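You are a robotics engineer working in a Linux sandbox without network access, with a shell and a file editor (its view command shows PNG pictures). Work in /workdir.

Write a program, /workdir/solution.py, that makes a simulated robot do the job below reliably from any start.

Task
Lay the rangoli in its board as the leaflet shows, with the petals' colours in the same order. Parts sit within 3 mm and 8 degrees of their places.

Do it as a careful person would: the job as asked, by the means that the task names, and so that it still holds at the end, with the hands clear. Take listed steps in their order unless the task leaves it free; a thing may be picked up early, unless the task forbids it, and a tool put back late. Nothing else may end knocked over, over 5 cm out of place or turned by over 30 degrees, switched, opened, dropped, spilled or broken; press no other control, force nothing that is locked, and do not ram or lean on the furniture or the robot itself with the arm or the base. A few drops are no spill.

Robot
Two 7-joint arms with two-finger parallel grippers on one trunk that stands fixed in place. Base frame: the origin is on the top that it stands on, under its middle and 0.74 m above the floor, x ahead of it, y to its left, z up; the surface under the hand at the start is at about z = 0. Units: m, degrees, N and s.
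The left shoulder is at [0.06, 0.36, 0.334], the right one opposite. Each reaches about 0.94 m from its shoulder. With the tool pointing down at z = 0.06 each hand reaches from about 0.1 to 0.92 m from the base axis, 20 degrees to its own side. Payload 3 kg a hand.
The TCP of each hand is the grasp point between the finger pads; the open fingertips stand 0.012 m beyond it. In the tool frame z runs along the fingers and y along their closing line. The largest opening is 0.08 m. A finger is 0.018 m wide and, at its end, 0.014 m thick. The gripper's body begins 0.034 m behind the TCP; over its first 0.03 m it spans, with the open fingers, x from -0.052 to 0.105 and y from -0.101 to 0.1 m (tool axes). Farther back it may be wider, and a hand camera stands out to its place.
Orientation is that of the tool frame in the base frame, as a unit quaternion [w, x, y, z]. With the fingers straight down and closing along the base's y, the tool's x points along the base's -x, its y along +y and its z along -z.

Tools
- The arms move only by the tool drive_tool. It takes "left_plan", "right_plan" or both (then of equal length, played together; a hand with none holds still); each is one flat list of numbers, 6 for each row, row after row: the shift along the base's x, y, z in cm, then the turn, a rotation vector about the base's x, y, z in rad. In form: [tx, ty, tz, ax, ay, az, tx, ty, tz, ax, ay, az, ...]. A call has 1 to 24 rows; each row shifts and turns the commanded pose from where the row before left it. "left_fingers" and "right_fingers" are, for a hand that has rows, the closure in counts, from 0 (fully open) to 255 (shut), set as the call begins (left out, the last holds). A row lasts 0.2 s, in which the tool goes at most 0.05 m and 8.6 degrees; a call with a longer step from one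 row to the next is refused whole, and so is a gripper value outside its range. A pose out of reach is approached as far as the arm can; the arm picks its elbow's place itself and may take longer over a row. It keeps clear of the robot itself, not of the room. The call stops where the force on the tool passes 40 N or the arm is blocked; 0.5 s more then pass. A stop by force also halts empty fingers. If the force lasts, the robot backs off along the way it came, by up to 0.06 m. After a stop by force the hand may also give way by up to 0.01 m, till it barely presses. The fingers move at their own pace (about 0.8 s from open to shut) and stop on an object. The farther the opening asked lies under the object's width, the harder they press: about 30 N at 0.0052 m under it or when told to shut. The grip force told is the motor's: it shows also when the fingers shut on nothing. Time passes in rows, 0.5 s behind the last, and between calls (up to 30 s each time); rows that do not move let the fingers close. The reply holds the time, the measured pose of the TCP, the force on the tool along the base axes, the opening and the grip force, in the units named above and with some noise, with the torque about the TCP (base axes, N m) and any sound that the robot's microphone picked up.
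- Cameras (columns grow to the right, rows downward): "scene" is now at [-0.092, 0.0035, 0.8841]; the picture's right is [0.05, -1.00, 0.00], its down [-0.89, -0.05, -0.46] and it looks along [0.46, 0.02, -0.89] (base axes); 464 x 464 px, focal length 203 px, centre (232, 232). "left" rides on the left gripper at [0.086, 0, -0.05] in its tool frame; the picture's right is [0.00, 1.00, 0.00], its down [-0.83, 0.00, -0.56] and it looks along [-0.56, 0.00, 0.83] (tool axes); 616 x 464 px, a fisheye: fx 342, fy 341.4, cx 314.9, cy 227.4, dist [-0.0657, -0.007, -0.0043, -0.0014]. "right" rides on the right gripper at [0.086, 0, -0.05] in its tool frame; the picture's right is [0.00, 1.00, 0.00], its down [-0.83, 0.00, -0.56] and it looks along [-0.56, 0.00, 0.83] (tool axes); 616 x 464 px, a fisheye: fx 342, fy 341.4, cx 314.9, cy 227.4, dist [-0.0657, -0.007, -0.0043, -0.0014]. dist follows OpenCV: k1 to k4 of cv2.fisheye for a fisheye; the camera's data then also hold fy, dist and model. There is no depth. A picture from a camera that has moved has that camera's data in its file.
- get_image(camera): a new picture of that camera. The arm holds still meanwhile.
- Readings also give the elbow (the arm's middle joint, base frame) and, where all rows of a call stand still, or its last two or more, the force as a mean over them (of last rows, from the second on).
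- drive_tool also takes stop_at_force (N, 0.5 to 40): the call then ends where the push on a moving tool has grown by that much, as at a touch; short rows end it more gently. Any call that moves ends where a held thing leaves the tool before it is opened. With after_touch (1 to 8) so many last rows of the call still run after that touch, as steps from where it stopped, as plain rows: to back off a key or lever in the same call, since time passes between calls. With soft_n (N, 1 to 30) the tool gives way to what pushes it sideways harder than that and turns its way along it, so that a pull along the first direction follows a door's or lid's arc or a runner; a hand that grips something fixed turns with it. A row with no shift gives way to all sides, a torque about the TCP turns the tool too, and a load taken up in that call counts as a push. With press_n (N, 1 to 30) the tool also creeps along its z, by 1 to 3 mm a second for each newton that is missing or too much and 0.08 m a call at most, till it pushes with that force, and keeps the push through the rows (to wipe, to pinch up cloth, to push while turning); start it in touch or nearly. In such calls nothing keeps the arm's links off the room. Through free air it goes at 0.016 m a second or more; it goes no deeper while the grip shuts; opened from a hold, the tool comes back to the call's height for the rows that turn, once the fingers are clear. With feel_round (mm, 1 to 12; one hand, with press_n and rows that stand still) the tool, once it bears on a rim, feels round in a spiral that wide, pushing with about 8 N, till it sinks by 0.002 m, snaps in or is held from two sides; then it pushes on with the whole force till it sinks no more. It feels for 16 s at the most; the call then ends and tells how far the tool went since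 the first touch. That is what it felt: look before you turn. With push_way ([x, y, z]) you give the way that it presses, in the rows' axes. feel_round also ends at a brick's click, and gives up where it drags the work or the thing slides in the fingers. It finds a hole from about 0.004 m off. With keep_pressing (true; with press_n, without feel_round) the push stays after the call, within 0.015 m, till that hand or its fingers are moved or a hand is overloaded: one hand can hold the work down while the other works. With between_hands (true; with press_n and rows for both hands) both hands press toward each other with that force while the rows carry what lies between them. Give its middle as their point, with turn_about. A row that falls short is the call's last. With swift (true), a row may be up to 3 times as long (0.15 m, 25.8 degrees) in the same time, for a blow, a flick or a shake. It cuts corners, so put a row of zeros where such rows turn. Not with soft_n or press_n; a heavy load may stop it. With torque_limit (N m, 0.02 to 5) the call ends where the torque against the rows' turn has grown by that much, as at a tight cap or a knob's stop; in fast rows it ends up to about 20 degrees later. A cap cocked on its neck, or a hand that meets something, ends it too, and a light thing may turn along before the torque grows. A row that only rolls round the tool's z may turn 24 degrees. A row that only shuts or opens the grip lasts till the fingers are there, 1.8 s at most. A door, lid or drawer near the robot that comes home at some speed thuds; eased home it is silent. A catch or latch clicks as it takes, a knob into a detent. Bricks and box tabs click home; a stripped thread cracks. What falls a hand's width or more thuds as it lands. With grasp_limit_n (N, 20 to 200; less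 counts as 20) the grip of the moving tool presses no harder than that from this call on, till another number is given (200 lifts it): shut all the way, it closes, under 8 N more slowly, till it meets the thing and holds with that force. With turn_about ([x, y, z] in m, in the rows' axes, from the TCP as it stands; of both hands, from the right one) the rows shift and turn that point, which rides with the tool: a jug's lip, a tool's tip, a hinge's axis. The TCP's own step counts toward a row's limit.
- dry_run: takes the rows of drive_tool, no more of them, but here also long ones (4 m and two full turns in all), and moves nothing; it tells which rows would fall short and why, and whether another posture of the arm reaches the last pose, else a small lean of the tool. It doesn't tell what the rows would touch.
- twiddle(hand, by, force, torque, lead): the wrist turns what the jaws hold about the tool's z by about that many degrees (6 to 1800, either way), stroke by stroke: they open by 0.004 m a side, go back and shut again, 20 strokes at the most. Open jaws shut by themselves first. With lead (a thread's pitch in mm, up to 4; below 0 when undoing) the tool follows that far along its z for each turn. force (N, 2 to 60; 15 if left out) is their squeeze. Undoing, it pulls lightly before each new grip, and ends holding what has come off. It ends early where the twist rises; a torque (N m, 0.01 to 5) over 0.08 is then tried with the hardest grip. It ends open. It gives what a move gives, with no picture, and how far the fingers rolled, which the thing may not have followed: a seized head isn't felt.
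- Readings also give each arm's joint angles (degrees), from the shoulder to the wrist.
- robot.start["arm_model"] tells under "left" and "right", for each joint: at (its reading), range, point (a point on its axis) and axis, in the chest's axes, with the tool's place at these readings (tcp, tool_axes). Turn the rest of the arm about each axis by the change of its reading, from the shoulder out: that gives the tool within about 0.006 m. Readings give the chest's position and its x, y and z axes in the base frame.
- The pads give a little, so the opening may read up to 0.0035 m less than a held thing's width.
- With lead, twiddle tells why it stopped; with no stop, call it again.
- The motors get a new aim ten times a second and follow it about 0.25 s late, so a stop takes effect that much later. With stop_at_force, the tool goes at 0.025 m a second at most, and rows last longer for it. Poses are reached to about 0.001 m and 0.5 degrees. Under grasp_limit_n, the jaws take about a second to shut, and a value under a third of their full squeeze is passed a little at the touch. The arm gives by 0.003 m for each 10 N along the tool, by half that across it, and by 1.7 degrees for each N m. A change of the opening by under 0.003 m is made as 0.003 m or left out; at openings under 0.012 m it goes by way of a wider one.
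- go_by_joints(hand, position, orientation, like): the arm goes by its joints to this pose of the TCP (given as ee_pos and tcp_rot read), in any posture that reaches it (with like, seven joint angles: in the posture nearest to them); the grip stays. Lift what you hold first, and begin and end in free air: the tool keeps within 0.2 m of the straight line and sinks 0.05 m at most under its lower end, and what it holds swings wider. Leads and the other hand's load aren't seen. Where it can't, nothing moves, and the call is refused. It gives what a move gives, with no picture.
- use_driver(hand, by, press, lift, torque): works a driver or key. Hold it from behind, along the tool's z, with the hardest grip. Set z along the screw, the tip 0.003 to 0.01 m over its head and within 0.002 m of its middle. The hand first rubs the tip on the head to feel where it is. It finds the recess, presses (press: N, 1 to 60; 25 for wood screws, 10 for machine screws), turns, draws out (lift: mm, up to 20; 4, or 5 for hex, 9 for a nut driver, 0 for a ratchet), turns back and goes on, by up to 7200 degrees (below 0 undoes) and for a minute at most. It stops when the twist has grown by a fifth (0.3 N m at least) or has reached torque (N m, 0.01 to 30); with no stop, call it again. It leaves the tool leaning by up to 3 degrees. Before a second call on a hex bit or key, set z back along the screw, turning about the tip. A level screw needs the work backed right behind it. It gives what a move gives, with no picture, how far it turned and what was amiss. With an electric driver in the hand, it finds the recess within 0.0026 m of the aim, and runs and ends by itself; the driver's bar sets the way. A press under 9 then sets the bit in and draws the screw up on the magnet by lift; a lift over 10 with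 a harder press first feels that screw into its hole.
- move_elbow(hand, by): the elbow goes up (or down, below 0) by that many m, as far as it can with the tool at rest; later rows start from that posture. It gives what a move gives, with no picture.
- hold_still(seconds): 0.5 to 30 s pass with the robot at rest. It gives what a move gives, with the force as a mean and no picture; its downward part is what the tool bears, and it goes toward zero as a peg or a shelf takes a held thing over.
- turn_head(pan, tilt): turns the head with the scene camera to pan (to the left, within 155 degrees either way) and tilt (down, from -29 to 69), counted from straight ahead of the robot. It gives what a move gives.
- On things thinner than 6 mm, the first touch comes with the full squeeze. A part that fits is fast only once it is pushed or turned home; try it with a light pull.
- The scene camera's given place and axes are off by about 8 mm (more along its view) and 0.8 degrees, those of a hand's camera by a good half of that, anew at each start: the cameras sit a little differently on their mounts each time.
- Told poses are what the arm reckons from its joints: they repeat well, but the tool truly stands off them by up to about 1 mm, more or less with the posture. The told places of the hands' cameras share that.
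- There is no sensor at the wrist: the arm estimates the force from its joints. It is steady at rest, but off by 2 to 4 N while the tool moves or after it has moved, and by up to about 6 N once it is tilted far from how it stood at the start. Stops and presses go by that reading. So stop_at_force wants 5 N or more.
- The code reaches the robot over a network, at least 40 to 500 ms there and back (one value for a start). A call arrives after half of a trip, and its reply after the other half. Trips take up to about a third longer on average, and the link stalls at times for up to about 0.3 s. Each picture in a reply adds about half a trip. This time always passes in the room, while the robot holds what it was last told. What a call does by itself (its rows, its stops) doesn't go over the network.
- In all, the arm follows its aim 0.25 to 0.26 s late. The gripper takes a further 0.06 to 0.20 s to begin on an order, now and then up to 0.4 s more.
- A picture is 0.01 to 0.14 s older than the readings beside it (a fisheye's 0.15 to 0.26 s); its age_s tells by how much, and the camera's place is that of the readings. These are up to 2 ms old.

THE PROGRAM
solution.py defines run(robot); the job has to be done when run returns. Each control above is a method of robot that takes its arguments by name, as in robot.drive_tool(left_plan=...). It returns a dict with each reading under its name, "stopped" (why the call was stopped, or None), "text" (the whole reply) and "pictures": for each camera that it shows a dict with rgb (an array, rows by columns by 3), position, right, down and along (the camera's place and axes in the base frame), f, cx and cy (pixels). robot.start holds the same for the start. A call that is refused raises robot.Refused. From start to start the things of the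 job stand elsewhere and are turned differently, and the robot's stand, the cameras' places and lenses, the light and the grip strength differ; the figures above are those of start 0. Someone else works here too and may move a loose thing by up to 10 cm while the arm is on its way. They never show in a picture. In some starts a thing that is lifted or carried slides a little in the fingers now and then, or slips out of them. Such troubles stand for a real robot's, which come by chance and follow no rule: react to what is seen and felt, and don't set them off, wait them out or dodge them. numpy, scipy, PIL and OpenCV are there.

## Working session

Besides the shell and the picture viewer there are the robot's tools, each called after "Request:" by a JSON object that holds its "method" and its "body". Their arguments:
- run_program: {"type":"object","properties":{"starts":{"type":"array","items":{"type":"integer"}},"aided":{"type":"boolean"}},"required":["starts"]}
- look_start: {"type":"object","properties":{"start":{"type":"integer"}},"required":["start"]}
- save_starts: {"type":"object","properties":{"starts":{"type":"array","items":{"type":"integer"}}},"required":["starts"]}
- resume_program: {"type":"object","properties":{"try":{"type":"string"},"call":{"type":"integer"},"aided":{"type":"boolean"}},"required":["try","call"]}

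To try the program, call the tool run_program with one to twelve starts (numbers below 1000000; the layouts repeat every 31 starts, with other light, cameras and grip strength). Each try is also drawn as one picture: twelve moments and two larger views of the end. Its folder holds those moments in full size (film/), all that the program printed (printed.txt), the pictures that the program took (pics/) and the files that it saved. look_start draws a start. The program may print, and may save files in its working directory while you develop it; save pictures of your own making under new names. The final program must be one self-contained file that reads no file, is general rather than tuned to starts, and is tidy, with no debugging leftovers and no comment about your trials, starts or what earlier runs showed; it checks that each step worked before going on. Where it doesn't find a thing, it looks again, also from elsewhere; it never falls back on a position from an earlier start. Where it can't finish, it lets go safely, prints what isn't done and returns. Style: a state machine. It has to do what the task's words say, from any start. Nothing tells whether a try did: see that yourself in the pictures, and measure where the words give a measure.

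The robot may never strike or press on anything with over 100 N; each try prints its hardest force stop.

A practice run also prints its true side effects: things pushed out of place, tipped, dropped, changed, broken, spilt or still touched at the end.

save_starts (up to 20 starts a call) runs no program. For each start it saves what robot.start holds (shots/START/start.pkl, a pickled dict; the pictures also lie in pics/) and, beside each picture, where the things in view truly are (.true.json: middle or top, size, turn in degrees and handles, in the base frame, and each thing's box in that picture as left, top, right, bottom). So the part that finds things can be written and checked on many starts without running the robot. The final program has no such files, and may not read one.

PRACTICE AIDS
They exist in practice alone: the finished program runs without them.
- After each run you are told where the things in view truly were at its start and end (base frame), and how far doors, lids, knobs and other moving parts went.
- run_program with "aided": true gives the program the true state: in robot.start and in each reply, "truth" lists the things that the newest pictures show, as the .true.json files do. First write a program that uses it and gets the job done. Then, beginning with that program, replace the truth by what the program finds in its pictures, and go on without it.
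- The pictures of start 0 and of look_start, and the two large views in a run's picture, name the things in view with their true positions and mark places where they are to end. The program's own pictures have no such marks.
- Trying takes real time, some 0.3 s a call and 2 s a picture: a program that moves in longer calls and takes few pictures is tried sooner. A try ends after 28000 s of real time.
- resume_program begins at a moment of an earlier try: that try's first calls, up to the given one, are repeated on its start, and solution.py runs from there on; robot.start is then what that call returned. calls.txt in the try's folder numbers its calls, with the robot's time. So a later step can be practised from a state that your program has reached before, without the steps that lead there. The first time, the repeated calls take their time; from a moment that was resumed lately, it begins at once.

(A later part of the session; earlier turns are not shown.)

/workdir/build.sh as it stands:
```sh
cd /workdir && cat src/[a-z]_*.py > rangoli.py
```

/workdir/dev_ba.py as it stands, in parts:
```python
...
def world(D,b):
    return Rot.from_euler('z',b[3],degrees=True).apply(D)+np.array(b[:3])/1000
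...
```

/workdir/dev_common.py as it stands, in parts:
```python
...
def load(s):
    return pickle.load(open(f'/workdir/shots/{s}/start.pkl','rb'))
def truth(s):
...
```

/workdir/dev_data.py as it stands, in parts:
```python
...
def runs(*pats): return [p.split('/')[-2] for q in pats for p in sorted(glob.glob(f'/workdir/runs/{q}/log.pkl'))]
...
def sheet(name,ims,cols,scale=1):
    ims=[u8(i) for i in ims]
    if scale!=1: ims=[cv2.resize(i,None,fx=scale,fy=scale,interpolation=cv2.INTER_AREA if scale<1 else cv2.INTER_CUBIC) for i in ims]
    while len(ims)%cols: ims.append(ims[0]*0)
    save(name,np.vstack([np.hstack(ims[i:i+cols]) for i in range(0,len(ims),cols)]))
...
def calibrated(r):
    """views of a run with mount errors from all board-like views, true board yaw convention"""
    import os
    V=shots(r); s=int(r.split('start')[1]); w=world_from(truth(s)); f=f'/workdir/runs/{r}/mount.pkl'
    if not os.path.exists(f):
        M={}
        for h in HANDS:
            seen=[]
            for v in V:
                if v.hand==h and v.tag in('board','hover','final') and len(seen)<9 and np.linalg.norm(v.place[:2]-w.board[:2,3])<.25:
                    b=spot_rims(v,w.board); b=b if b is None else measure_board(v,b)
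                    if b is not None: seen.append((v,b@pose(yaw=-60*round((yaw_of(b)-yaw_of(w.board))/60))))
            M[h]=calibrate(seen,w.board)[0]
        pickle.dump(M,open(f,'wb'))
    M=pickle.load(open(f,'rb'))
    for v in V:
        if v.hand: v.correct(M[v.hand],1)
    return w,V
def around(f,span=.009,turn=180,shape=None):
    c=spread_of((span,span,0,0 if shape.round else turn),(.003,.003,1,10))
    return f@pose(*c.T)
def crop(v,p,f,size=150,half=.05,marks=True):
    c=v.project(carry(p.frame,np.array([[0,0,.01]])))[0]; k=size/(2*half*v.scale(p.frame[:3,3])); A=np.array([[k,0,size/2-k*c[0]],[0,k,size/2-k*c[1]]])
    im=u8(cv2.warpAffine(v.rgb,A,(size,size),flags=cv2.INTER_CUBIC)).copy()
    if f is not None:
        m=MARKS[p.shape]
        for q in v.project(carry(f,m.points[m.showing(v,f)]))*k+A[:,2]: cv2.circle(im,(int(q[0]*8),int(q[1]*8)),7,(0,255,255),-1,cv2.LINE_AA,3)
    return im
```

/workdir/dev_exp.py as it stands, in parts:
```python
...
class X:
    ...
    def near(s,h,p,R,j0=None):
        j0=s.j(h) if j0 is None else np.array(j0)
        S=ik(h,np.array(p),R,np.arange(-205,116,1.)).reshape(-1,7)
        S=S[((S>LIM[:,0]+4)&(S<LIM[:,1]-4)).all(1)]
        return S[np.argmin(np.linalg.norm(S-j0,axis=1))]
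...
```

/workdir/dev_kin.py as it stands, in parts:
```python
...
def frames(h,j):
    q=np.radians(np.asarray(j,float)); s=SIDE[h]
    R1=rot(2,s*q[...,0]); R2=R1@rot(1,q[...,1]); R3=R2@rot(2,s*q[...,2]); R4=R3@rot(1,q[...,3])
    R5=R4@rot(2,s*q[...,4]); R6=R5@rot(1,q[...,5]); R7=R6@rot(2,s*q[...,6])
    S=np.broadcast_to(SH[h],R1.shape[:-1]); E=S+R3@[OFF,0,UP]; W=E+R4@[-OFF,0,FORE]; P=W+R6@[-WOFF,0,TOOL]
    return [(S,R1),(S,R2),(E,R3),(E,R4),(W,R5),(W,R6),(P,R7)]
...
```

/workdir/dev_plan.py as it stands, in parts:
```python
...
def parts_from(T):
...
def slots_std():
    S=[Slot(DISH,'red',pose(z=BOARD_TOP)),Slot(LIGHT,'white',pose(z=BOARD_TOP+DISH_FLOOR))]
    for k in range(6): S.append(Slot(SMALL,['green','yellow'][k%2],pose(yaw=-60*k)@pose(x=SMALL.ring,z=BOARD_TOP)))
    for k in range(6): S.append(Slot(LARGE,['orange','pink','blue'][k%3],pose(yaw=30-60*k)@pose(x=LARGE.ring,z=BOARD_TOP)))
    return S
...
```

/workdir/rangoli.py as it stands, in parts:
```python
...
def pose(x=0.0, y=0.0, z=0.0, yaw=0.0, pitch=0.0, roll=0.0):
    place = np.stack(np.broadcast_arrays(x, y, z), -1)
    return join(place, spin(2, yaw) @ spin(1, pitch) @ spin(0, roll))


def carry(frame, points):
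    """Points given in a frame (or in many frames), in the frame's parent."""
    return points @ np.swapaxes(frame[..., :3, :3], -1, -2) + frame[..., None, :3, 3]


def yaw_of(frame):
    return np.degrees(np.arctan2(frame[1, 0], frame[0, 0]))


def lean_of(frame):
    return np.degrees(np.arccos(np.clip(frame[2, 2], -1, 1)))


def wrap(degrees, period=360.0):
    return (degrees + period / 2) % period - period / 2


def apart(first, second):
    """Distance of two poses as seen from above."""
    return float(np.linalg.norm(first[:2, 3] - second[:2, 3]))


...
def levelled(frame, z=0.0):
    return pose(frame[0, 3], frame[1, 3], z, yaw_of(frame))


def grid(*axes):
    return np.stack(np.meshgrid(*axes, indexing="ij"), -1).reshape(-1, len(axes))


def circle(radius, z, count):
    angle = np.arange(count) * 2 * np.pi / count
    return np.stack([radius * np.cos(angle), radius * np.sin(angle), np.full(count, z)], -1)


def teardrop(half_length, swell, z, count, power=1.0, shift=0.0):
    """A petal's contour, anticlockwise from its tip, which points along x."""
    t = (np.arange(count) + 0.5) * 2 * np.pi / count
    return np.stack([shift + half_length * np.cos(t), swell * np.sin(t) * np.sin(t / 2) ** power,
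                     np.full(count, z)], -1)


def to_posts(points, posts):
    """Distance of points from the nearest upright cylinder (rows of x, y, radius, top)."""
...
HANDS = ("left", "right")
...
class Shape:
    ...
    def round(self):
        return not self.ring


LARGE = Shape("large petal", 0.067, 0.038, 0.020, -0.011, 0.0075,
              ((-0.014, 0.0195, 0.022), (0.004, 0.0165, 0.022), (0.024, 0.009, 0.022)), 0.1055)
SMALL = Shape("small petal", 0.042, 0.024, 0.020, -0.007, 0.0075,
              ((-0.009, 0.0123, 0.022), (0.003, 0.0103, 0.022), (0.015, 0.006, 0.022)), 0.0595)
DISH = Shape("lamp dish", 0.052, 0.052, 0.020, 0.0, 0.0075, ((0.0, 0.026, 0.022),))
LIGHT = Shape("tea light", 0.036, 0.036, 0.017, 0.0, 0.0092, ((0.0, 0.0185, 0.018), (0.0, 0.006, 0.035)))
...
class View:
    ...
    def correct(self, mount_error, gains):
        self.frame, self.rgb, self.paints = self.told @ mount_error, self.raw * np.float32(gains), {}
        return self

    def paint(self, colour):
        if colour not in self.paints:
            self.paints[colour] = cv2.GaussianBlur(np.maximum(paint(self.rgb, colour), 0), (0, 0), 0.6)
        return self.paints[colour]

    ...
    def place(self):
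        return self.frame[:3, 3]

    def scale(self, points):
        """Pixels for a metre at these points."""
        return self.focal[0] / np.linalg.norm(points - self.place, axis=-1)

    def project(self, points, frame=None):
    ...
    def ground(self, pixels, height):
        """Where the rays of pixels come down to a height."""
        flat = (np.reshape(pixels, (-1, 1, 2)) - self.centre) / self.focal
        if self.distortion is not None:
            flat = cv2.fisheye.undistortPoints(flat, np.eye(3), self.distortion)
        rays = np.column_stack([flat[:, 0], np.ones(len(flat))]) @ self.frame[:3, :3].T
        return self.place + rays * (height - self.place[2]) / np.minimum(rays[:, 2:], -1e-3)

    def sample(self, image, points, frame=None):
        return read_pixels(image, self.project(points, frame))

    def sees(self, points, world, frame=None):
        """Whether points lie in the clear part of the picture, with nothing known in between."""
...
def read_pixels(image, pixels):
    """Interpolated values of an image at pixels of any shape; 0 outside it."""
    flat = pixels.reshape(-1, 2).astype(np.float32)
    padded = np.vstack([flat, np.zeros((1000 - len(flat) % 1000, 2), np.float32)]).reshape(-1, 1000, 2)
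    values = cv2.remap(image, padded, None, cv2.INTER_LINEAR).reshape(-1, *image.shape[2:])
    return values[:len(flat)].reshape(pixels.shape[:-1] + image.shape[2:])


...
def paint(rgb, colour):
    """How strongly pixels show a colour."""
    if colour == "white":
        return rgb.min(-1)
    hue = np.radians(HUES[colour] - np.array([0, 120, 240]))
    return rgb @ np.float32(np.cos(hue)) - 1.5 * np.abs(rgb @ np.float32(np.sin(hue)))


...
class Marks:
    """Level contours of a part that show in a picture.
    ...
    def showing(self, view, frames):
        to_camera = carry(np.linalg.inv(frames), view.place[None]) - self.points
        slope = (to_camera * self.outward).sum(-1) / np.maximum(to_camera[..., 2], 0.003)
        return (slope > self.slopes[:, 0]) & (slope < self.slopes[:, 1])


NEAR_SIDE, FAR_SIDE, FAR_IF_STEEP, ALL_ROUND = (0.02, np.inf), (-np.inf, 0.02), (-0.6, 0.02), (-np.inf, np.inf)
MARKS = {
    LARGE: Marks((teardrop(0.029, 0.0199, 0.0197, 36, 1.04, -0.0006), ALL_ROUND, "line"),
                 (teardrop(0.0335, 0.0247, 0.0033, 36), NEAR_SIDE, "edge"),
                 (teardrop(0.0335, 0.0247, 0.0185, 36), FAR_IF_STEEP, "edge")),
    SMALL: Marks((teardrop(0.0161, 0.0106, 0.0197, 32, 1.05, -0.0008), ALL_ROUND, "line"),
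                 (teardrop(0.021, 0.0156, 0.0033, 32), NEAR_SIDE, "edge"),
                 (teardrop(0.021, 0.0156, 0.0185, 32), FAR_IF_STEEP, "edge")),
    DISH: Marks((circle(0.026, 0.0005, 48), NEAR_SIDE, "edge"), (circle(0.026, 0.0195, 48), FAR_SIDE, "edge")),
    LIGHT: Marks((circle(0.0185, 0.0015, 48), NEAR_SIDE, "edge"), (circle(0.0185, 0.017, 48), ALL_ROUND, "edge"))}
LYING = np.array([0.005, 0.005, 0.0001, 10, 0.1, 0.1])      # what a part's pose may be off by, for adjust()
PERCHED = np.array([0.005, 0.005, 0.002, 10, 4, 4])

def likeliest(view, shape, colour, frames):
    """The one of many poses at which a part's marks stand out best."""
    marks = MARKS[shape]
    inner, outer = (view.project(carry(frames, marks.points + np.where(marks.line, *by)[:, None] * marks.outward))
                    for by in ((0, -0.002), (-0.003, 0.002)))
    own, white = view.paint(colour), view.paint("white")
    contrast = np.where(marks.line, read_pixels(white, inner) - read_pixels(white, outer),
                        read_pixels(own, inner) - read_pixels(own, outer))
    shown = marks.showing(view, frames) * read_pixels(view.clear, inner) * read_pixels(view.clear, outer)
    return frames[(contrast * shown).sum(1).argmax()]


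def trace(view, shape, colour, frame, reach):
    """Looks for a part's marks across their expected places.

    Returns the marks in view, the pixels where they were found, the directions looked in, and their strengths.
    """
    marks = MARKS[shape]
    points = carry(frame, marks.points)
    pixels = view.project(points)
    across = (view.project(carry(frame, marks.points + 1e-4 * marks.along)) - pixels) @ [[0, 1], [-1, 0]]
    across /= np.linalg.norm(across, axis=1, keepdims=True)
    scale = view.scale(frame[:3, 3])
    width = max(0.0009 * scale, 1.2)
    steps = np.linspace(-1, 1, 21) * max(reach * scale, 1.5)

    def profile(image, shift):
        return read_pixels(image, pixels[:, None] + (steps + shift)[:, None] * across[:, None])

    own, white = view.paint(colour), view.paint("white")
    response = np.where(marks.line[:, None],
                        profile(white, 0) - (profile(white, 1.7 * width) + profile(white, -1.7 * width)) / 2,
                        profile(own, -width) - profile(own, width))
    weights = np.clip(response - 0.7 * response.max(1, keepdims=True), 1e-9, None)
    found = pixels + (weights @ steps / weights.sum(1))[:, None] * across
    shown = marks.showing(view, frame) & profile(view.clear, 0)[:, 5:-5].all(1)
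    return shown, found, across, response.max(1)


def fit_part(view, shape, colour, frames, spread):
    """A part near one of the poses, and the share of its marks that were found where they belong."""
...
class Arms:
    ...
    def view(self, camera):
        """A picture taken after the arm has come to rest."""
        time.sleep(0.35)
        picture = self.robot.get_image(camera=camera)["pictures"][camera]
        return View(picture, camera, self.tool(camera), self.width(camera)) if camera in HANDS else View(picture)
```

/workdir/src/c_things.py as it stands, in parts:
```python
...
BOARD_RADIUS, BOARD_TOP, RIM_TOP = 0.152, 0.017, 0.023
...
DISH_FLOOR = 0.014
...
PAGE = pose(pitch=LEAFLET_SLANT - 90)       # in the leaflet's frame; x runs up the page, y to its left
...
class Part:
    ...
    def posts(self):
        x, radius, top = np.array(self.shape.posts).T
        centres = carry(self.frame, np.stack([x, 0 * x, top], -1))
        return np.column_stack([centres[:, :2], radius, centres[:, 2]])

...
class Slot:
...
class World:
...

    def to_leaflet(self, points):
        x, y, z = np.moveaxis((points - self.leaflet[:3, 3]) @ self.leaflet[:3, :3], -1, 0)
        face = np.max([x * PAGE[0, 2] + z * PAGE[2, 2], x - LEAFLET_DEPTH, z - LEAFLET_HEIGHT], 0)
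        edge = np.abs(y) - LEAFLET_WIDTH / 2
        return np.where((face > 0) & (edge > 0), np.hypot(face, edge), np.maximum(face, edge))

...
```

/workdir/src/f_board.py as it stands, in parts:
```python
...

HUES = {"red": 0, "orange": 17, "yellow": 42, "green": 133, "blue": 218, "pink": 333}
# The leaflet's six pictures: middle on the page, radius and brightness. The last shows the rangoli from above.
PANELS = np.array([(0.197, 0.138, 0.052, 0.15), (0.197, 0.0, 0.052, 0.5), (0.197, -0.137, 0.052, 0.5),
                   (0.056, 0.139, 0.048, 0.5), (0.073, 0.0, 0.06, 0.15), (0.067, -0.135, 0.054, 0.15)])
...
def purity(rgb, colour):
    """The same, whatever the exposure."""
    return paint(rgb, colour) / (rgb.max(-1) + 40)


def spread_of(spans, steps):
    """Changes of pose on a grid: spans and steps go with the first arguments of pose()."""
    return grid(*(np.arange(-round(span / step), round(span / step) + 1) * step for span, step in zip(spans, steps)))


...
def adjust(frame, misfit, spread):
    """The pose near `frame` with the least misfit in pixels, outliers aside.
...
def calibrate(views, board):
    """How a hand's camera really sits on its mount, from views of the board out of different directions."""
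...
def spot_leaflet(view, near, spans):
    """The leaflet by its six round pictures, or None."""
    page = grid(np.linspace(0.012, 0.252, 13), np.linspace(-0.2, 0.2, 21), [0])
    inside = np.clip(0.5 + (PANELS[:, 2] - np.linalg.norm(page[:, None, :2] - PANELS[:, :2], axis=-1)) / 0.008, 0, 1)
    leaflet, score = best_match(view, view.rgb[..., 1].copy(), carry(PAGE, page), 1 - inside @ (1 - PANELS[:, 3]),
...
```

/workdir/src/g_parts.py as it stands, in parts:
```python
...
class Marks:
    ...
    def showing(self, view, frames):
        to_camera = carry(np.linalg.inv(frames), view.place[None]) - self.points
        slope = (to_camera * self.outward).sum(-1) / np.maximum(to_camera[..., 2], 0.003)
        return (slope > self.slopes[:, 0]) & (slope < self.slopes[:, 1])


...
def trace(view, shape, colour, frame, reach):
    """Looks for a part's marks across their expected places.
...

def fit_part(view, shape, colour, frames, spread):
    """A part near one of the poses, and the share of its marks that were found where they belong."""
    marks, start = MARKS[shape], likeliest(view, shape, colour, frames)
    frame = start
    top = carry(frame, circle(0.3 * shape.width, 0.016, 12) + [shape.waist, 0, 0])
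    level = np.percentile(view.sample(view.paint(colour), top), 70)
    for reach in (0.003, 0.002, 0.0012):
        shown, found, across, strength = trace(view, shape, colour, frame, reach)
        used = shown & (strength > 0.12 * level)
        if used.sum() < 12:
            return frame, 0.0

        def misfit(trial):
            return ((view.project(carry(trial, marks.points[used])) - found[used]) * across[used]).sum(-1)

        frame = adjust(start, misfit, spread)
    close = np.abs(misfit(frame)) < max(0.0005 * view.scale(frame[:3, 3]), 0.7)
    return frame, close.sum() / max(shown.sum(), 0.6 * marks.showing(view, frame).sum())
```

```bash
cd /workdir && python - <<'E'
p='src/g_parts.py'; s=open(p).read()
a=s.index('MARKS = {'); b=s.index('LYING =')
s=s[:a]+'''MARKS = {
    LARGE: Marks((teardrop(0.02885, 0.0197, 0.0201, 36, 1.0, -0.0007), ALL_ROUND, "line"),
                 (teardrop(0.0336, 0.0244, 0.0042, 36, 0.88), NEAR_SIDE, "edge"),
                 (teardrop(0.0336, 0.0242, 0.0182, 36, 0.88), FAR_IF_STEEP, "edge")),
    SMALL: Marks((teardrop(0.0162, 0.0106, 0.0202, 32, 1.05, -0.0008), ALL_ROUND, "line"),
                 (teardrop(0.0207, 0.0151, 0.0041, 32, 0.89), NEAR_SIDE, "edge"),
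                 (teardrop(0.0206, 0.0146, 0.019, 32, 0.89), FAR_IF_STEEP, "edge")),
    DISH: Marks((circle(0.0259, 0.0018, 48), NEAR_SIDE, "edge"), (circle(0.026, 0.0198, 48), FAR_SIDE, "edge")),
    LIGHT: Marks((circle(0.0186, 0.0019, 32), NEAR_SIDE, "edge"), (circle(0.0184, 0.0172, 48), ALL_ROUND, "edge"))}
'''+s[b:]
a=s.index('def likeliest'); b=s.index('def trace')
s=s[:a]+'''def likeliest(view, shape, colour, frames):
    """The one of many poses at which a part covers its colour best and its marks stand out."""
    marks = MARKS[shape]
    inner, outer = (view.project(carry(frames, marks.points + np.where(marks.line, *by)[:, None] * marks.outward))
                    for by in ((0, -0.002), (-0.003, 0.0025)))
    own, white = ([read_pixels(view.paint(name), pixels) for pixels in (inner, outer)] for name in (colour, "white"))
    shown = read_pixels(view.clear, inner) * read_pixels(view.clear, outer)
    edges = marks.showing(view, frames) & ~marks.line
    level = np.percentile(own[0], 95) + 1e-6
    covered = np.minimum(np.where(marks.line, own[1], own[0]) / level, 0.4)
    contrast = edges * (own[0] - own[1]) / level + marks.line * (white[0] - white[1]) / np.percentile(white[0], 95)
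    return frames[(shown * (contrast + COV * covered)).sum(1).argmax()]
COV=1.5

'''+s[b:]
open(p,'w').write(s)
E
sh build.sh; cat > dev_fit.py <<'E'
from dev_data import *
import rangoli as R
cases=[]
for r in runs('011*'):
    w,V=calibrated(r)
    for v in V:
        if not v.hand: continue
        for p in parts_from(v.truth):
            c=carry(p.frame,np.array([[0,0,.01]])); dist=np.linalg.norm(c[0]-v.place); steep=(v.place[2]-c[0,2])/dist
            held=p.frame[2,3]>.04
            if not held and (dist>.5 or steep<.5 or not v.sees(carry(p.frame,circle(p.shape.length*.5,.01,8)),w).all()): continue
            if v.tag in('hover','placed') and dist>.17 or v.tag=='hover' and not held: continue
            cases.append((v,p,'held' if held else 'board' if p.frame[2,3]>.01 else 'near' if dist<.18 else 'mid' if dist<.33 else 'far',dist))
def test(show=False):
    rows=[]; ims=[]; t=time.time(); g=np.random.default_rng(0)
    for v,p,kind,dist in cases:
        f,q=fit_part(v,p.shape,p.colour,around(p.frame@pose(*g.uniform(-.002,.002,2),0,g.uniform(-5,5)),.006,shape=p.shape,turn=20 if kind=='held' else 180),PERCHED if kind=='held' else LYING)
        e=np.linalg.inv(p.frame)@f
        rows.append((p.shape.name,kind,*e[:3,3]*1000,yaw_of(e)*(not p.shape.round),lean_of(e),q))
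        if q<.6 or abs(rows[-1][5])>8 or apart(f,p.frame)>.003: 
            im=crop(v,p,f); cv2.putText(im,'%.2f %s %.2f %.1f'%(q,kind,dist,apart(f,p.frame)*1000),(2,12),0,.4,(255,255,255)); ims.append(im)
    print(len(rows),'bad',len(ims),round(time.time()-t))
    if show:
      for k in sorted({r[:2] for r in rows}):
        a=np.array([r[2:] for r in rows if r[:2]==k]); print(k,len(a),'med',np.median(a,0).round(2),'mad',(1.48*np.median(np.abs(a-np.median(a,0)),0))[:4].round(2),'q10',np.percentile(a[:,-1],10).round(2))
      sheet('a.png',ims[:60],10)
for R.COV in (0,4): test()
R.COV=1.5; test(True)
E
OMP_NUM_THREADS=1 python dev_fit.py
```

```text
385 bad 23 11
385 bad 23 8
385 bad 18 9
('lamp dish', 'board') 16 med [ 0.12 -0.18  0.    0.    0.    0.86] mad [0.95 0.71 0.01 0.  ] q10 0.72
('lamp dish', 'far') 7 med [-0.62  0.58 -0.    0.    0.    0.98] mad [1.2 0.7 0.  0. ] q10 0.93
('lamp dish', 'held') 5 med [0.75 0.   0.85 0.   0.67 0.86] mad [0.5  0.35 0.45 0.  ] q10 0.86
('lamp dish', 'mid') 3 med [0.58 0.09 0.   0.   0.   0.9 ] mad [0.29 0.21 0.   0.  ] q10 0.88
('lamp dish', 'near') 6 med [0.13 0.15 0.01 0.   0.   0.92] mad [0.69 0.3  0.01 0.  ] q10 0.89
('large petal', 'board') 15 med [-0.12  0.27 -0.    0.14  0.01  0.81] mad [0.73 0.47 0.01 0.3 ] q10 0.74
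('large petal', 'far') 83 med [-0.2   0.09 -0.   -0.01  0.    0.94] mad [0.64 0.87 0.   0.53] q10 0.87
('large petal', 'held') 7 med [-0.52 -0.01  0.86  0.26  0.79  0.92] mad [0.63 0.2  0.38 0.39] q10 0.81
('large petal', 'mid') 11 med [-0.32 -0.13  0.   -0.01  0.    0.9 ] mad [0.59 0.48 0.   0.23] q10 0.86
('large petal', 'near') 11 med [ 0.18  0.16 -0.02 -0.39  0.01  0.85] mad [0.37 0.79 0.01 0.33] q10 0.82
('small petal', 'board') 46 med [-0.35  0.02 -0.01  0.08  0.01  0.83] mad [0.54 0.52 0.01 0.42] q10 0.68
('small petal', 'far') 78 med [-0.09  0.25 -0.   -0.14  0.    0.9 ] mad [0.78 0.92 0.   0.95] q10 0.77
('small petal', 'held') 14 med [ 0.22 -0.2   0.8   0.46  0.64  0.91] mad [1.26 0.33 0.83 0.54] q10 0.81
('small petal', 'mid') 19 med [-0.36  0.44  0.    0.23  0.    0.95] mad [1.05 0.71 0.   0.44] q10 0.87
('small petal', 'near') 26 med [-0.01  0.17  0.    0.11  0.01  0.96] mad [0.53 0.77 0.01 0.67] q10 0.92
('tea light', 'board') 13 med [-0.05  0.33  0.    0.    0.01  0.71] mad [0.54 0.98 0.01 0.  ] q10 0.53
('tea light', 'far') 13 med [-0.31  0.05  0.    0.    0.    0.81] mad [0.85 0.8  0.   0.  ] q10 0.77
('tea light', 'held') 3 med [-1.2  -0.13  1.34  0.    1.26  0.63] mad [2.14 0.63 0.37 0.  ] q10 0.54
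('tea light', 'mid') 2 med [0.7  0.08 0.   0.   0.01 0.83] mad [0.37 0.46 0.   0.  ] q10 0.79
('tea light', 'near') 7 med [ 0.17 -0.63 -0.    0.    0.02  0.89] mad [0.4  0.58 0.   0.  ] q10 0.85
```

View /workdir/pics/a.png

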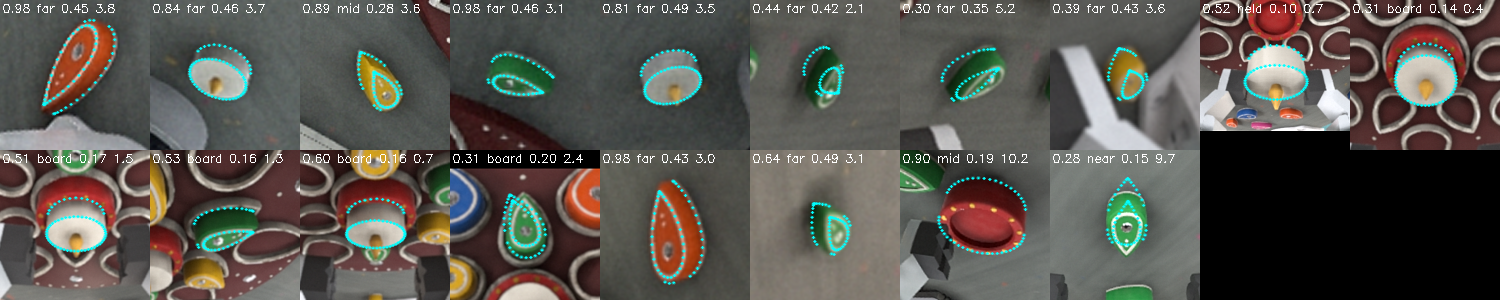

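```bash
cd /workdir && python - <<'E'
p='src/g_parts.py'; s=open(p).read()
s=s.replace('''    """The one of many poses at which a part covers its colour best and its marks stand out."""''','''    """The few of many poses at which a part covers its colour best and its marks stand out."""''')
s=s.replace('''    return frames[(shown * (contrast + COV * covered)).sum(1).argmax()]
COV=1.5
''','''    frames = frames[np.argsort(-(shown * (contrast + 1.5 * covered)).sum(1))]
    for _ in range(3):
        if len(frames):
            yield frames[0]
            frames = frames[np.linalg.norm(carry(frames, marks.points) - carry(frames[0], marks.points), axis=-1).max(1) > 0.006]

''')
a=s.index('def fit_part')
s=s[:a]+'''def refine(view, shape, colour, start, spread):
    """A part's pose near a good guess, and the share of its marks that were found where they belong."""
    marks, frame = MARKS[shape], start
    level = np.percentile(view.sample(view.paint(colour), carry(frame, face_of(shape))), 70)
    for reach in (0.003, 0.002, 0.0012):
        shown, found, across, strength = trace(view, shape, colour, frame, reach)
        used = shown & (strength > 0.1 * level)
        if used.sum() < 12:
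            return frame, 0.0

        def misfit(trial):
            return ((view.project(carry(trial, marks.points[used])) - found[used]) * across[used]).sum(-1)

        frame = adjust(start, misfit, spread)
    close = np.abs(misfit(frame)) < max(0.0006 * view.scale(frame[:3, 3]), 0.7)
    return frame, close.sum() / max(shown.sum(), 0.7 * marks.showing(view, frame).sum())


def face_of(shape):
    """Points on a part's top that are of its own colour."""
    return circle(0.27 * shape.width, shape.height - 0.001, 12) * [shape.length / shape.width, 1, 1]


def shows_colour(view, shape, colour, frame):
    """Whether the picture has a part's colour at this pose; of the tea light, also its flame."""
    points = face_of(shape)
    if shape is LIGHT:
        flame = purity(view.sample(view.rgb, carry(frame, grid([0], [0], [0.022, 0.025, 0.028]))), "yellow")
        return flame.max() > 0.1 and np.median(saturation(view.sample(view.rgb, carry(frame, points)))) < 0.25
    rgb = view.sample(view.rgb, carry(frame, np.vstack([points, points - [0, 0, 0.009]])))
    purities = {name: np.percentile(purity(rgb, name), 70) for name in HUES}
    return max(purities, key=purities.get) == colour and purities[colour] > (0.42 if colour == "red" else 0.15)


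def fit_part(view, shape, colour, frames, spread):
    """The part near one of these poses, or None."""
    best, best_share = None, 0.5
    for start in likeliest(view, shape, colour, frames):
        frame, share = refine(view, shape, colour, start, spread)
        if share > best_share and shows_colour(view, shape, colour, frame):
            best, best_share = Part(shape, colour, frame, np.linalg.norm(frame[:3, 3] - view.place)), share
        if best_share > 0.75:
            break
    if best: best.share = best_share
    return best


def well_seen(view, world, points):
    offsets = view.place - points
    distance = np.linalg.norm(offsets, axis=-1)
    return (distance < 0.48) & (offsets[..., 2] > 0.5 * distance) & view.sees(points, world)


def blobs(view, world, shape, colour):
    """Places where a patch of about a part's size and colour shows, with the strongest first."""
    steps = np.arange(-0.42, 0.42, 0.004)
    cells = (grid(steps, steps, [0.014]) + [*view.place[:2], 0]).reshape(len(steps), len(steps), 3)
    cells[np.linalg.norm(cells[..., :2] - world.board[:2, 3], axis=-1) < BOARD_RADIUS, 2] += BOARD_TOP
    pixels = view.project(cells)
    own = read_pixels(view.paint(colour), pixels)
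    core, around = (cv2.GaussianBlur(own, (0, 0), share * shape.width / 0.004) for share in (0.3, 0.8))
    strength = (core - around) / (cv2.GaussianBlur(read_pixels(view.rgb, pixels).max(-1), (0, 0), 2) + 40)
    peaks = (strength > 0.05) & (strength == cv2.dilate(strength, np.ones((7, 7))))
    if shape is LIGHT:
        peaks &= cv2.dilate(purity(read_pixels(view.rgb, pixels), "yellow"), np.ones((9, 9))) > 0.1
    places = cells[peaks][np.argsort(-strength[peaks])]
    return places[well_seen(view, world, places) & (np.linalg.norm(places - world.board[:3, 3], axis=1) < 0.75)]


def find_parts(view, world, kinds):
    """The parts of these kinds (shape, colour) that a picture shows."""
    found = []
    for shape, colour in kinds:
        changes = pose(*spread_of((0.012, 0.012, 0, 0 if shape.round else 180), (0.003, 0.003, 1, 12)).T)
        for place in blobs(view, world, shape, colour):
            if to_posts(place, [post for part in found for post in part.posts()]) < 0 and shape is not LIGHT:
                continue
            foot = world.foot_height(place, shape)
            middle = view.ground(view.project(place), foot + 0.014)[0]
            part = fit_part(view, shape, colour, pose(*middle[:2], foot) @ changes, PERCHED if foot else LYING)
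            if part and not any(other.shape is shape and apart(other.frame, part.frame) < 0.02 for other in found):
                found.append(part)
    return found
'''
open(p,'w').write(s)
p='src/f_board.py'; s=open(p).read()
s=s.replace('''def spread_of(''','''def saturation(rgb):
    return np.ptp(rgb, axis=-1) / (rgb.max(-1) + 40)


def spread_of(''')
s+='''

def read_design(view, leaflet):
    """The slots with the colours that the leaflet's view from above gives them, or None where it is unclear.

    What is up on the page lies along the board's first large pocket.
    """
    middle, radius = leaflet @ PAGE @ pose(*PANELS[-1, :2]), PANELS[-1, 2]
    disc = np.vstack([circle(0.93 * radius, 0, 32), circle(1.07 * radius, 0, 32)])
    frames = middle @ pose(*spread_of((0.012, 0.012, 0.006), (0.001, 0.001, 0.003)).T)
    brightness = view.sample(view.paint("white"), carry(frames, disc))
    middle = frames[(brightness[:, 32:] - brightness[:, :32]).sum(1).argmax()]
    slots = [Slot(DISH, "red", pose(z=BOARD_TOP)), Slot(LIGHT, "white", pose(z=BOARD_TOP + DISH_FLOOR))]
    for shape, first in ((SMALL, 0), (LARGE, 30)):
        patch = grid(np.linspace(-0.3, 0.1, 7) * shape.length, np.linspace(-0.3, 0.3, 7) * shape.width, [0])
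        for turn in range(first, 360, 60):
            on_board = pose(yaw=turn) @ pose(x=shape.ring, z=BOARD_TOP)
            points = carry(middle, carry(pose(yaw=-30) @ levelled(on_board), patch) * radius / BOARD_RADIUS)
            rgb = view.sample(view.rgb, points)
            ranking = sorted((np.percentile(purity(rgb, name), 75), name) for name in HUES if name != "red")
            (second, _), (best, colour) = ranking[-2:]
            if best < max(0.1, 1.3 * second) or not view.sample(view.clear, points).all():
                return None
            slots.append(Slot(shape, colour, on_board)); slots[-1].dbg = (round(float(best),2), round(float(second),2))
    return slots


def colour_gains(views):
    """Gains that make the board's white rims neutral in a camera's pictures."""
    ring = circle(0.0295, RIM_TOP, 24)
    white = np.median([view.sample(view.raw, carry(board, ring)) for view, board in views], axis=1).sum(0)
    return white.mean() / white * RIM_TINT
RIM_TINT = np.array([1.0, 1.0, 1.0])
'''
open(p,'w').write(s)
p='src/c_things.py'; s=open(p).read()
s=s.replace('''    def to_leaflet(self''','''    def foot_height(self, place, shape):
        """How high a part's underside lies if it stands at this place."""
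        from_middle = np.linalg.norm(place[:2] - self.board[:2, 3])
        if from_middle > BOARD_RADIUS:
            return 0.0
        return BOARD_TOP + DISH_FLOOR * (shape is LIGHT and from_middle < DISH.width / 2)

    def to_leaflet(self''')
open(p,'w').write(s)
p='dev_data.py'; s=open(p).read()
s=s.replace("M[h]=calibrate(seen,w.board)[0]","M[h]=calibrate(seen,w.board)[0],colour_gains(seen[:3])").replace("v.correct(M[v.hand],1)","v.correct(*M[v.hand])")
open(p,'w').write(s)
E
rm runs/*/mount.pkl; sh build.sh; cat > dev_t.py <<'E'
from dev_data import *
H={}
print(sorted(round(t['yaw']) for s in range(31) for t in truth(s) if t['name']=='rangoli board'))
for r in runs('011*'):
    w,V=calibrated(r); M=pickle.load(open(f'runs/{r}/mount.pkl','rb')); print(r,[M[h][1].round(2) for h in HANDS])
    for v in V:
        if v.tag=='leaflet':
            S=read_design(v,spot_leaflet(v,w.leaflet@pose(.01,.015),(.04,.04,0,8))); print('   ',S and [(s.colour[0],*s.dbg) for s in S[2:]])
        if not v.hand or v.tag=='hover': continue
        for p in parts_from(v.truth):
            if well_seen(v,w,carry(p.frame,circle(p.shape.length/2,.01,6))).all() and p.shape is not LIGHT:
                rgb=v.sample(v.rgb,carry(p.frame,np.vstack([face_of(p.shape),face_of(p.shape)-[0,0,.009]]))); k=np.argsort(saturation(rgb))[-10:]; c=np.median(rgb[k],0)
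                H.setdefault(p.colour,[]).append((wrap(np.degrees(np.arctan2((c[1]-c[2])*.866,c[0]-(c[1]+c[2])/2))-HUES[p.colour])+HUES[p.colour],np.percentile(purity(rgb,p.colour),70)))
        P=carry(w.board,circle(.125,BOARD_TOP,36)); k=well_seen(v,w,P)
        if k.sum()>10:
            c=np.median(v.sample(v.rgb,P[k]),0); H.setdefault('board',[]).append((np.degrees(np.arctan2((c[1]-c[2])*.866,c[0]-(c[1]+c[2])/2)),purity(c,'red')))
for k,a in H.items(): print(k,len(a),np.percentile(a,[1,10,50,90,99],axis=0).T.round(2).tolist())
E
OMP_NUM_THREADS=1 python dev_t.py
```

```text
[-174, -102, -99, -95, -95, -91, -91, -90, -90, -90, -90, -90, -89, -89, -88, -88, -87, -87, -86, -85, -82, 0, 3, 9, 88, 88, 89, 89, 90, 90, 90]
011_start1 [array([0.97, 0.99, 1.04]), array([0.98, 0.99, 1.02])]
    [('g', 0.19, -0.13), ('y', 0.31, 0.08), ('g', 0.2, -0.14), ('y', 0.35, 0.09), ('g', 0.18, -0.14), ('y', 0.33, 0.09), ('o', 0.42, 0.04), ('b', 0.38, -0.22), ('p', 0.38, -0.08), ('o', 0.42, 0.04), ('b', 0.38, -0.25), ('p', 0.39, -0.08)]
011_start11 [array([0.94, 0.99, 1.08]), array([0.96, 1.  , 1.05])]
    [('g', 0.2, -0.22), ('y', 0.33, 0.12), ('g', 0.2, -0.19), ('y', 0.34, 0.12), ('g', 0.19, -0.17), ('y', 0.34, 0.12), ('o', 0.4, 0.02), ('b', 0.35, -0.23), ('p', 0.37, -0.06), ('o', 0.4, 0.02), ('b', 0.35, -0.24), ('p', 0.38, -0.07)]
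011_start18 [array([0.98, 0.97, 1.05]), array([0.95, 0.98, 1.07])]
    [('g', 0.19, -0.15), ('y', 0.31, 0.13), ('g', 0.18, -0.18), ('y', 0.33, 0.12), ('g', 0.18, -0.11), ('y', 0.32, 0.11), ('o', 0.4, 0.03), ('b', 0.33, -0.21), ('p', 0.36, -0.05), ('o', 0.4, 0.04), ('b', 0.33, -0.17), ('p', 0.35, -0.04)]
011_start25 [array([0.94, 0.99, 1.08]), array([0.91, 1.  , 1.11])]
    [('g', 0.2, -0.15), ('y', 0.32, 0.11), ('g', 0.18, -0.19), ('y', 0.31, 0.13), ('g', 0.17, -0.04), ('y', 0.32, 0.13), ('o', 0.42, 0.02), ('b', 0.34, -0.23), ('p', 0.35, -0.05), ('o', 0.39, 0.02), ('b', 0.34, -0.15), ('p', 0.38, -0.05)]
011_start28 [array([0.97, 1.  , 1.03]), array([0.94, 1.  , 1.06])]
    [('g', 0.18, -0.14), ('y', 0.29, 0.1), ('g', 0.19, -0.16), ('y', 0.31, 0.1), ('g', 0.16, -0.16), ('y', 0.3, 0.1), ('o', 0.4, 0.04), ('b', 0.32, -0.24), ('p', 0.34, -0.04), ('o', 0.38, 0.03), ('b', 0.32, -0.26), ('p', 0.35, -0.05)]
011_start4 [array([0.93, 0.99, 1.1 ]), array([0.97, 0.99, 1.04])]
    [('g', 0.19, -0.19), ('y', 0.31, 0.11), ('g', 0.2, -0.18), ('y', 0.33, 0.12), ('g', 0.19, -0.18), ('y', 0.36, 0.12), ('o', 0.41, 0.03), ('b', 0.34, -0.27), ('p', 0.37, -0.07), ('o', 0.4, 0.03), ('b', 0.34, -0.24), ('p', 0.37, -0.08)]
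yellow 70 [[42.78, 44.24, 45.94, 47.38, 48.47], [0.37, 0.38, 0.47, 0.53, 0.55]]
green 83 [[127.07, 129.98, 132.82, 134.96, 135.57], [0.21, 0.26, 0.33, 0.4, 0.43]]
board 69 [[-7.49, -5.67, -3.19, -0.13, 4.33], [0.15, 0.19, 0.24, 0.29, 0.3]]
pink 35 [[325.14, 326.62, 328.05, 330.4, 331.22], [0.3, 0.34, 0.38, 0.4, 0.41]]
orange 39 [[12.09, 13.75, 14.81, 15.4, 15.85], [0.41, 0.48, 0.53, 0.57, 0.59]]
blue 38 [[216.4, 217.66, 218.34, 219.71, 220.55], [0.35, 0.37, 0.46, 0.51, 0.52]]
red 39 [[-1.87, -1.56, -0.43, 37.96, 63.45], [-0.0, 0.0, 0.49, 0.56, 0.58]]
```

```bash
cd /workdir && python - <<'E'
p='src/f_board.py'; s=open(p).read()
s=s.replace('"orange": 17, "yellow": 42, "green": 133, "blue": 218, "pink": 333','"orange": 15, "yellow": 44, "green": 133, "blue": 218, "pink": 328')
s=s.replace(" * RIM_TINT\nRIM_TINT = np.array([1.0, 1.0, 1.0])","")
s=s.replace("; slots[-1].dbg = (round(float(best),2), round(float(second),2))","")
open(p,'w').write(s)
p='src/g_parts.py'; s=open(p).read()
s=s.replace('''    return circle(0.27 * shape.width, shape.height - 0.001, 12) * [shape.length / shape.width, 1, 1]''','''    radius = (0.43 if shape is DISH else 0.27) * shape.width
    return circle(radius, shape.height - 0.001, 14) * [shape.length / shape.width, 1, 1]''')
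s=s.replace('0.42 if colour == "red"','0.36 if colour == "red"')
open(p,'w').write(s)
E
sh build.sh; cat > dev_find.py <<'E'
from dev_data import *
KINDS=list(dict.fromkeys((s.shape,s.colour) for s in slots_std()))
ims=[]; n=miss=false=nv=0; T=0; sh=[]
for r in runs(*sys.argv[1:]):
    w,V=calibrated(r)
    for v in V:
        if not v.hand or v.tag=='hover': continue
        t=time.time(); F=find_parts(v,w,KINDS); T+=time.time()-t; nv+=1; TP=parts_from(v.truth)
        for p in TP:
            m=[f for f in F if (f.shape,f.colour)==(p.shape,p.colour) and apart(f.frame,p.frame)<.012]
            for f in m: F.remove(f); sh.append(f.share)
            if well_seen(v,w,carry(p.frame,circle(p.shape.length/2,.01,6))).all():
                n+=1
                if not m or apart(m[0].frame,p.frame)>.005 or (not p.shape.round and abs(wrap(yaw_of(m[0].frame)-yaw_of(p.frame)))>8):
                    miss+=1; im=crop(v,p,m[0].frame if m else None); cv2.putText(im,'miss %s %d %.2f'%(r[9:],v.i,np.linalg.norm(v.place-p.frame[:3,3])),(2,12),0,.4,(255,255,255)); ims.append(im)
        for f in F:
            false+=1; im=crop(v,f,f.frame); cv2.putText(im,'F %s %s %.2f'%(f.colour,f.shape.name[:3],f.share),(2,12),0,.4,(255,255,0)); ims.append(im)
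print(n,'miss',miss,'false',false,'s/view',round(T/nv,2),np.percentile(sh,[1,5,20,50]))
if ims: sheet('a.png',ims[:70],10)
E
OMP_NUM_THREADS=1 python dev_find.py '011*'
```

```text
336 miss 22 false 1 s/view 0.46 [0.56  0.748 0.859 0.935]
```

View /workdir/pics/a.png

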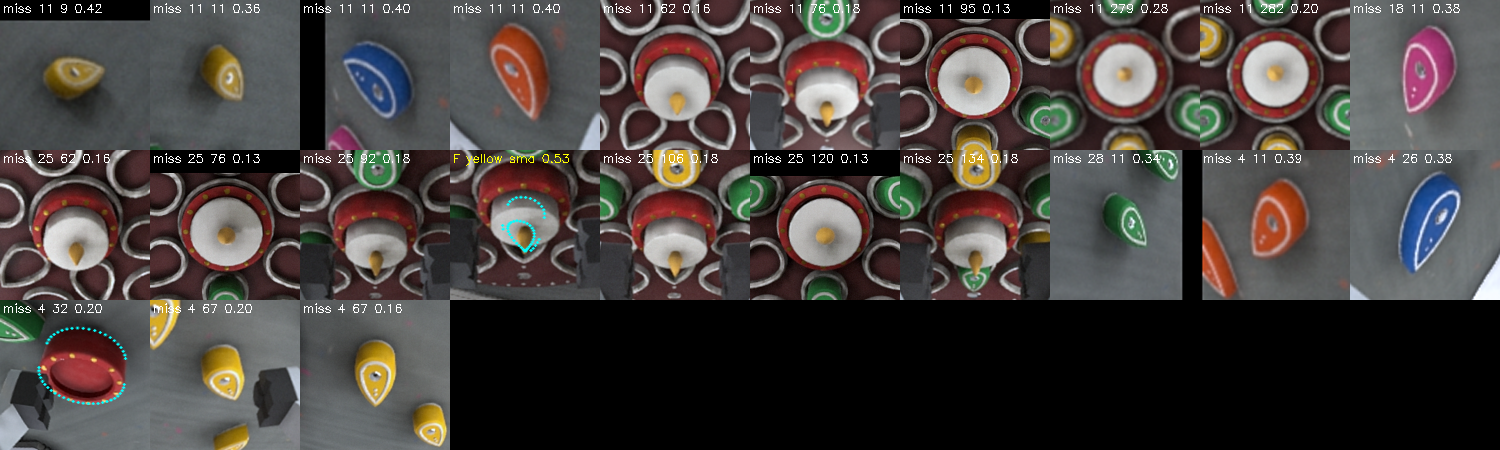

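```bash
cd /workdir && cat > dev_t.py <<'E'
from dev_data import *
for r,ii in (('011_start4',(67,26)),('011_start11',(9,11))):
  w,V=calibrated(r)
  for v in V:
    if v.i in ii:
      for p in parts_from(v.truth):
        if not well_seen(v,w,carry(p.frame,circle(p.shape.length/2,.01,6))).all(): continue
        B=blobs(v,w,p.shape,p.colour); d=np.linalg.norm(B[:,:2]-p.frame[:2,3],axis=1) if len(B) else [9]
        if min(d)>.012 or not shows_colour(v,p.shape,p.colour,p.frame): print(v.i,p,p.frame[:3,3],np.round(d,3),shows_colour(v,p.shape,p.colour,p.frame))
        else:
            c=pose(*B[np.argmin(d)][:2])@pose(*spread_of((0.012, 0.012, 0, 0 if p.shape.round else 180), (0.003, 0.003, 1, 12)).T)
            o=[(round(refine(v,p.shape,p.colour,s,LYING)[1],2),round(apart(s,p.frame),3),round(wrap(yaw_of(s)-yaw_of(p.frame)))) for s in likeliest(v,p.shape,p.colour,c)]
            if o[0][0]<.6: print(v.i,p,min(d).round(3),o)
E
OMP_NUM_THREADS=1 python dev_t.py
```

```text
26 blue large petal [0.161 0.148 0.   ] [0.024] True
67 yellow small petal [ 0.327 -0.374  0.   ] [0.019 0.084] True
67 yellow small petal [ 0.363 -0.313  0.   ] [0.055 0.017] True
9 yellow small petal [ 0.344 -0.31   0.   ] [0.243 0.017] True
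11 green small petal [ 0.265 -0.37   0.   ] [0.103 0.013] True
11 yellow small petal [ 0.344 -0.31   0.   ] [0.239 0.02  0.477] True
11 blue large petal [0.289 0.235 0.   ] [0.023 0.284] True
11 orange large petal [0.192 0.163 0.   ] [0.026 0.527] True
```

```bash
cd /workdir && python - <<'E'
p='src/g_parts.py'; s=open(p).read()
s=s.replace("    own = read_pixels(view.paint(colour), pixels)\n","    own = cv2.morphologyEx(read_pixels(view.paint(colour), pixels), cv2.MORPH_CLOSE, np.ones((5, 5)))\n")
s=s.replace("[0.014])","[0.011])").replace("foot + 0.014","foot + 0.011").replace("(0.012, 0.012, 0, 0 if shape.round else 180), (0.003, 0.003, 1, 12)","(0.0175, 0.0175, 0, 0 if shape.round else 174), (0.0035, 0.0035, 1, 12)")
s=s.replace("for share in (0.3, 0.8))","for share in (0.4, 0.9))").replace("strength > 0.05","strength > 0.04")
open(p,'w').write(s)
E
sh build.sh; OMP_NUM_THREADS=1 python dev_find.py '011*'
```

```text
336 miss 16 false 4 s/view 0.62 [0.542 0.764 0.865 0.935]
```

View /workdir/pics/a.png

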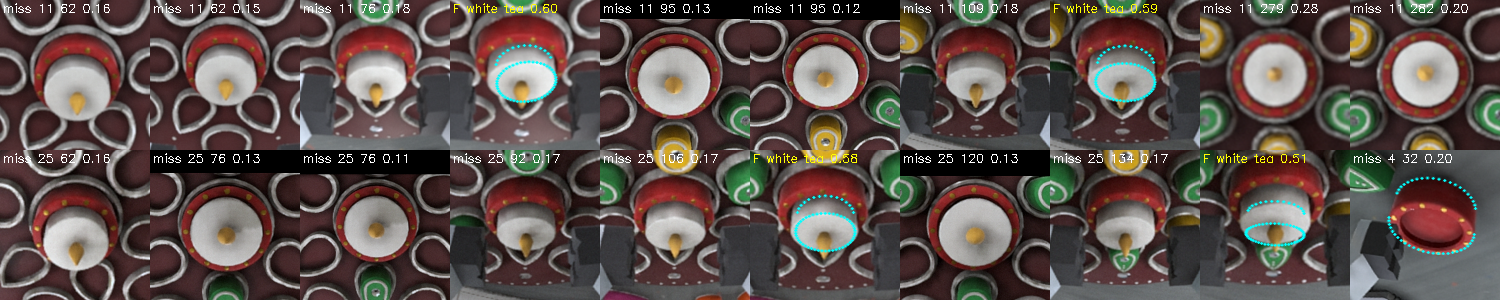

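```bash
cd /workdir && python - <<'E'
p='src/g_parts.py'; s=open(p).read()
s=s.replace('''        return (slope > self.slopes[:, 0]) & (slope < self.slopes[:, 1])
''','''        behind_rim = (np.abs(frames[..., 2, 3:] - RIM_TOP) < 0.014) & (self.points[:, 2] < 0.006)
        return (slope > self.slopes[:, 0]) & (slope < self.slopes[:, 1]) & ~behind_rim
''')
s=s.replace('''(circle(0.026, 0.0198, 48), FAR_SIDE, "edge")),''','''(circle(0.026, 0.0198, 48), FAR_SIDE, "edge"),
                (circle(0.0203, 0.0198, 20)[::-1], ALL_ROUND, "edge")),''')
a=s.index('def find_parts')
s=s[:a]+'''def fit_standing(view, world, shape, colour, near, span, turn):
    """A part that stands on the table or on the board near a pose, or None."""
    foot = world.foot_height(near[:3, 3], shape)
    changes = spread_of((span, span, 0, 0 if shape.round else turn), (0.0035, 0.0035, 1, 12))
    return fit_part(view, shape, colour, levelled(near, foot) @ pose(*changes.T), PERCHED if foot else LYING)


def hidden_by(view, points, parts):
    """Whether parts stand between points and the camera."""
    towards = (view.place - points) / (view.place[2] - points[:, 2:])
    rays = points + np.linspace(0.001, 0.04, 9)[:, None, None] * towards
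    return to_posts(rays, [post for part in parts for post in part.posts()]).min(0) < 0


def take_in(view, world, kinds):
    """Brings the world's parts up to date with a picture. Returns those that it shows."""
    seen = []
    for part in list(world.parts):
        face = carry(part.frame, face_of(part.shape)) + [0, 0, 0.003]
        others = [other for other in world.parts if other is not part]
        if (well_seen(view, world, face) & ~hidden_by(view, face, others)).mean() < 0.7:
            continue
        fresh = fit_standing(view, world, part.shape, part.colour, part.frame, 0.007, 24)
        if fresh:
            seen.append(part)
            if fresh.seen_from < 1.1 * part.seen_from or apart(fresh.frame, part.frame) > 0.002 + 0.012 * fresh.seen_from:
                part.frame, part.seen_from = fresh.frame, fresh.seen_from
        elif not shows_colour(view, part.shape, part.colour, part.frame):
            world.parts.remove(part)
    for shape, colour in kinds:
        for place in blobs(view, world, shape, colour):
            known = [part for part in world.parts if part in seen or part.seen_from < 0.8 * np.linalg.norm(place - view.place)]
            if hidden_by(view, place[None], [part for part in known if shape is not LIGHT or part.shape is not DISH])[0]:
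                continue
            middle = view.ground(view.project(place), world.foot_height(place, shape) + 0.011)[0]
            fresh = fit_standing(view, world, shape, colour, pose(*middle), 0.0175, 174)
            if fresh:
                same = [part for part in world.parts if part.shape is shape and apart(part.frame, fresh.frame) < 0.8 * shape.width]
                if not any(part in seen for part in same):
                    world.parts = [part for part in world.parts if part not in same] + [fresh]
                    seen.append(fresh)
    return seen
'''
open(p,'w').write(s)
E
sh build.sh; cat > dev_find.py <<'E'
from dev_data import *
KINDS=list(dict.fromkeys((s.shape,s.colour) for s in slots_std()))
ims=[]; n=miss=false=nv=0; T=0; E={}
for r in runs(*sys.argv[1:]):
    w,V=calibrated(r); w.parts=[]
    for v in V:
        if not v.hand or v.tag=='hover': continue
        TP=parts_from(v.truth)
        if v.tag=='placed':
            p=min(TP,key=lambda p:apart(p.frame,v.tool)); q=min(TP,key=lambda p:apart(p.frame,v.tool)+(p.shape is DISH)*.01); w.parts=[o for o in w.parts if o is not last]+[Part(q.shape,q.colour,q.frame@pose(.002,.001,0,3))]
        t=time.time(); F=take_in(v,w,KINDS); T+=time.time()-t; nv+=1
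        if v.tag=='pick': last=min(w.parts,key=lambda p:apart(p.frame,v.tool))
        for p in TP:
            m=[f for f in F if (f.shape,f.colour)==(p.shape,p.colour) and apart(f.frame,p.frame)<.012]
            for f in m: F.remove(f)
            if m and v.tag=='placed' and apart(p.frame,v.tool)<.02: e=np.linalg.inv(p.frame)@m[0].frame; E.setdefault(p.shape.name,[]).append([*(m[0].frame-p.frame)[:3,3]*1000,yaw_of(e)*(not p.shape.round),lean_of(e)])
            if well_seen(v,w,carry(p.frame,circle(p.shape.length/2,.01,6))).all():
                n+=1
                if not m or apart(m[0].frame,p.frame)>.004 or (not p.shape.round and abs(wrap(yaw_of(m[0].frame)-yaw_of(p.frame)))>8):
                    miss+=1; im=crop(v,p,m[0].frame if m else None); cv2.putText(im,'%s %s %d %s'%(p.shape.name[:3],r[9:],v.i,any(apart(o.frame,p.frame)<.005 and o.shape is p.shape for o in w.parts)),(2,12),0,.4,(255,255,255)); ims.append(im)
        for f in F:
            false+=1; im=crop(v,f,f.frame); cv2.putText(im,'F %s %s'%(f.colour,f.shape.name[:3]),(2,12),0,.4,(255,255,0)); ims.append(im)
    print(r,len(w.parts))
print(n,'miss',miss,'false',false,'s/view',round(T/nv,2))
for k,a in E.items(): print(k,len(a),np.mean(a,0).round(2),np.std(a,0).round(2),np.abs(a).max(0).round(1))
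if ims: sheet('a.png',ims[:70],10)
E
OMP_NUM_THREADS=1 python dev_find.py '011*'
```

```text
011_start1 14
011_start11 14
011_start18 14
011_start25 14
011_start28 13
011_start4 14
336 miss 10 false 0 s/view 0.46
lamp dish 7 [ 0.02  0.22 -0.23  0.    2.22] [1.21 0.52 0.33 0.   1.84] [1.9 1.4 0.7 0.  6.1]
tea light 3 [ 0.39 -0.29  0.16  0.    0.41] [0.57 0.62 0.72 0.   0.27] [1.2 0.8 1.1 0.  0.6]
small petal 14 [-0.08  0.22  0.17  0.1   1.15] [0.44 0.44 0.34 0.71 0.45] [0.7 0.9 0.7 2.4 2.1]
large petal 7 [ 0.17 -0.25 -0.51  0.01  0.76] [0.62 0.27 0.38 0.21 0.55] [1.1 0.8 1.1 0.4 1.5]
```

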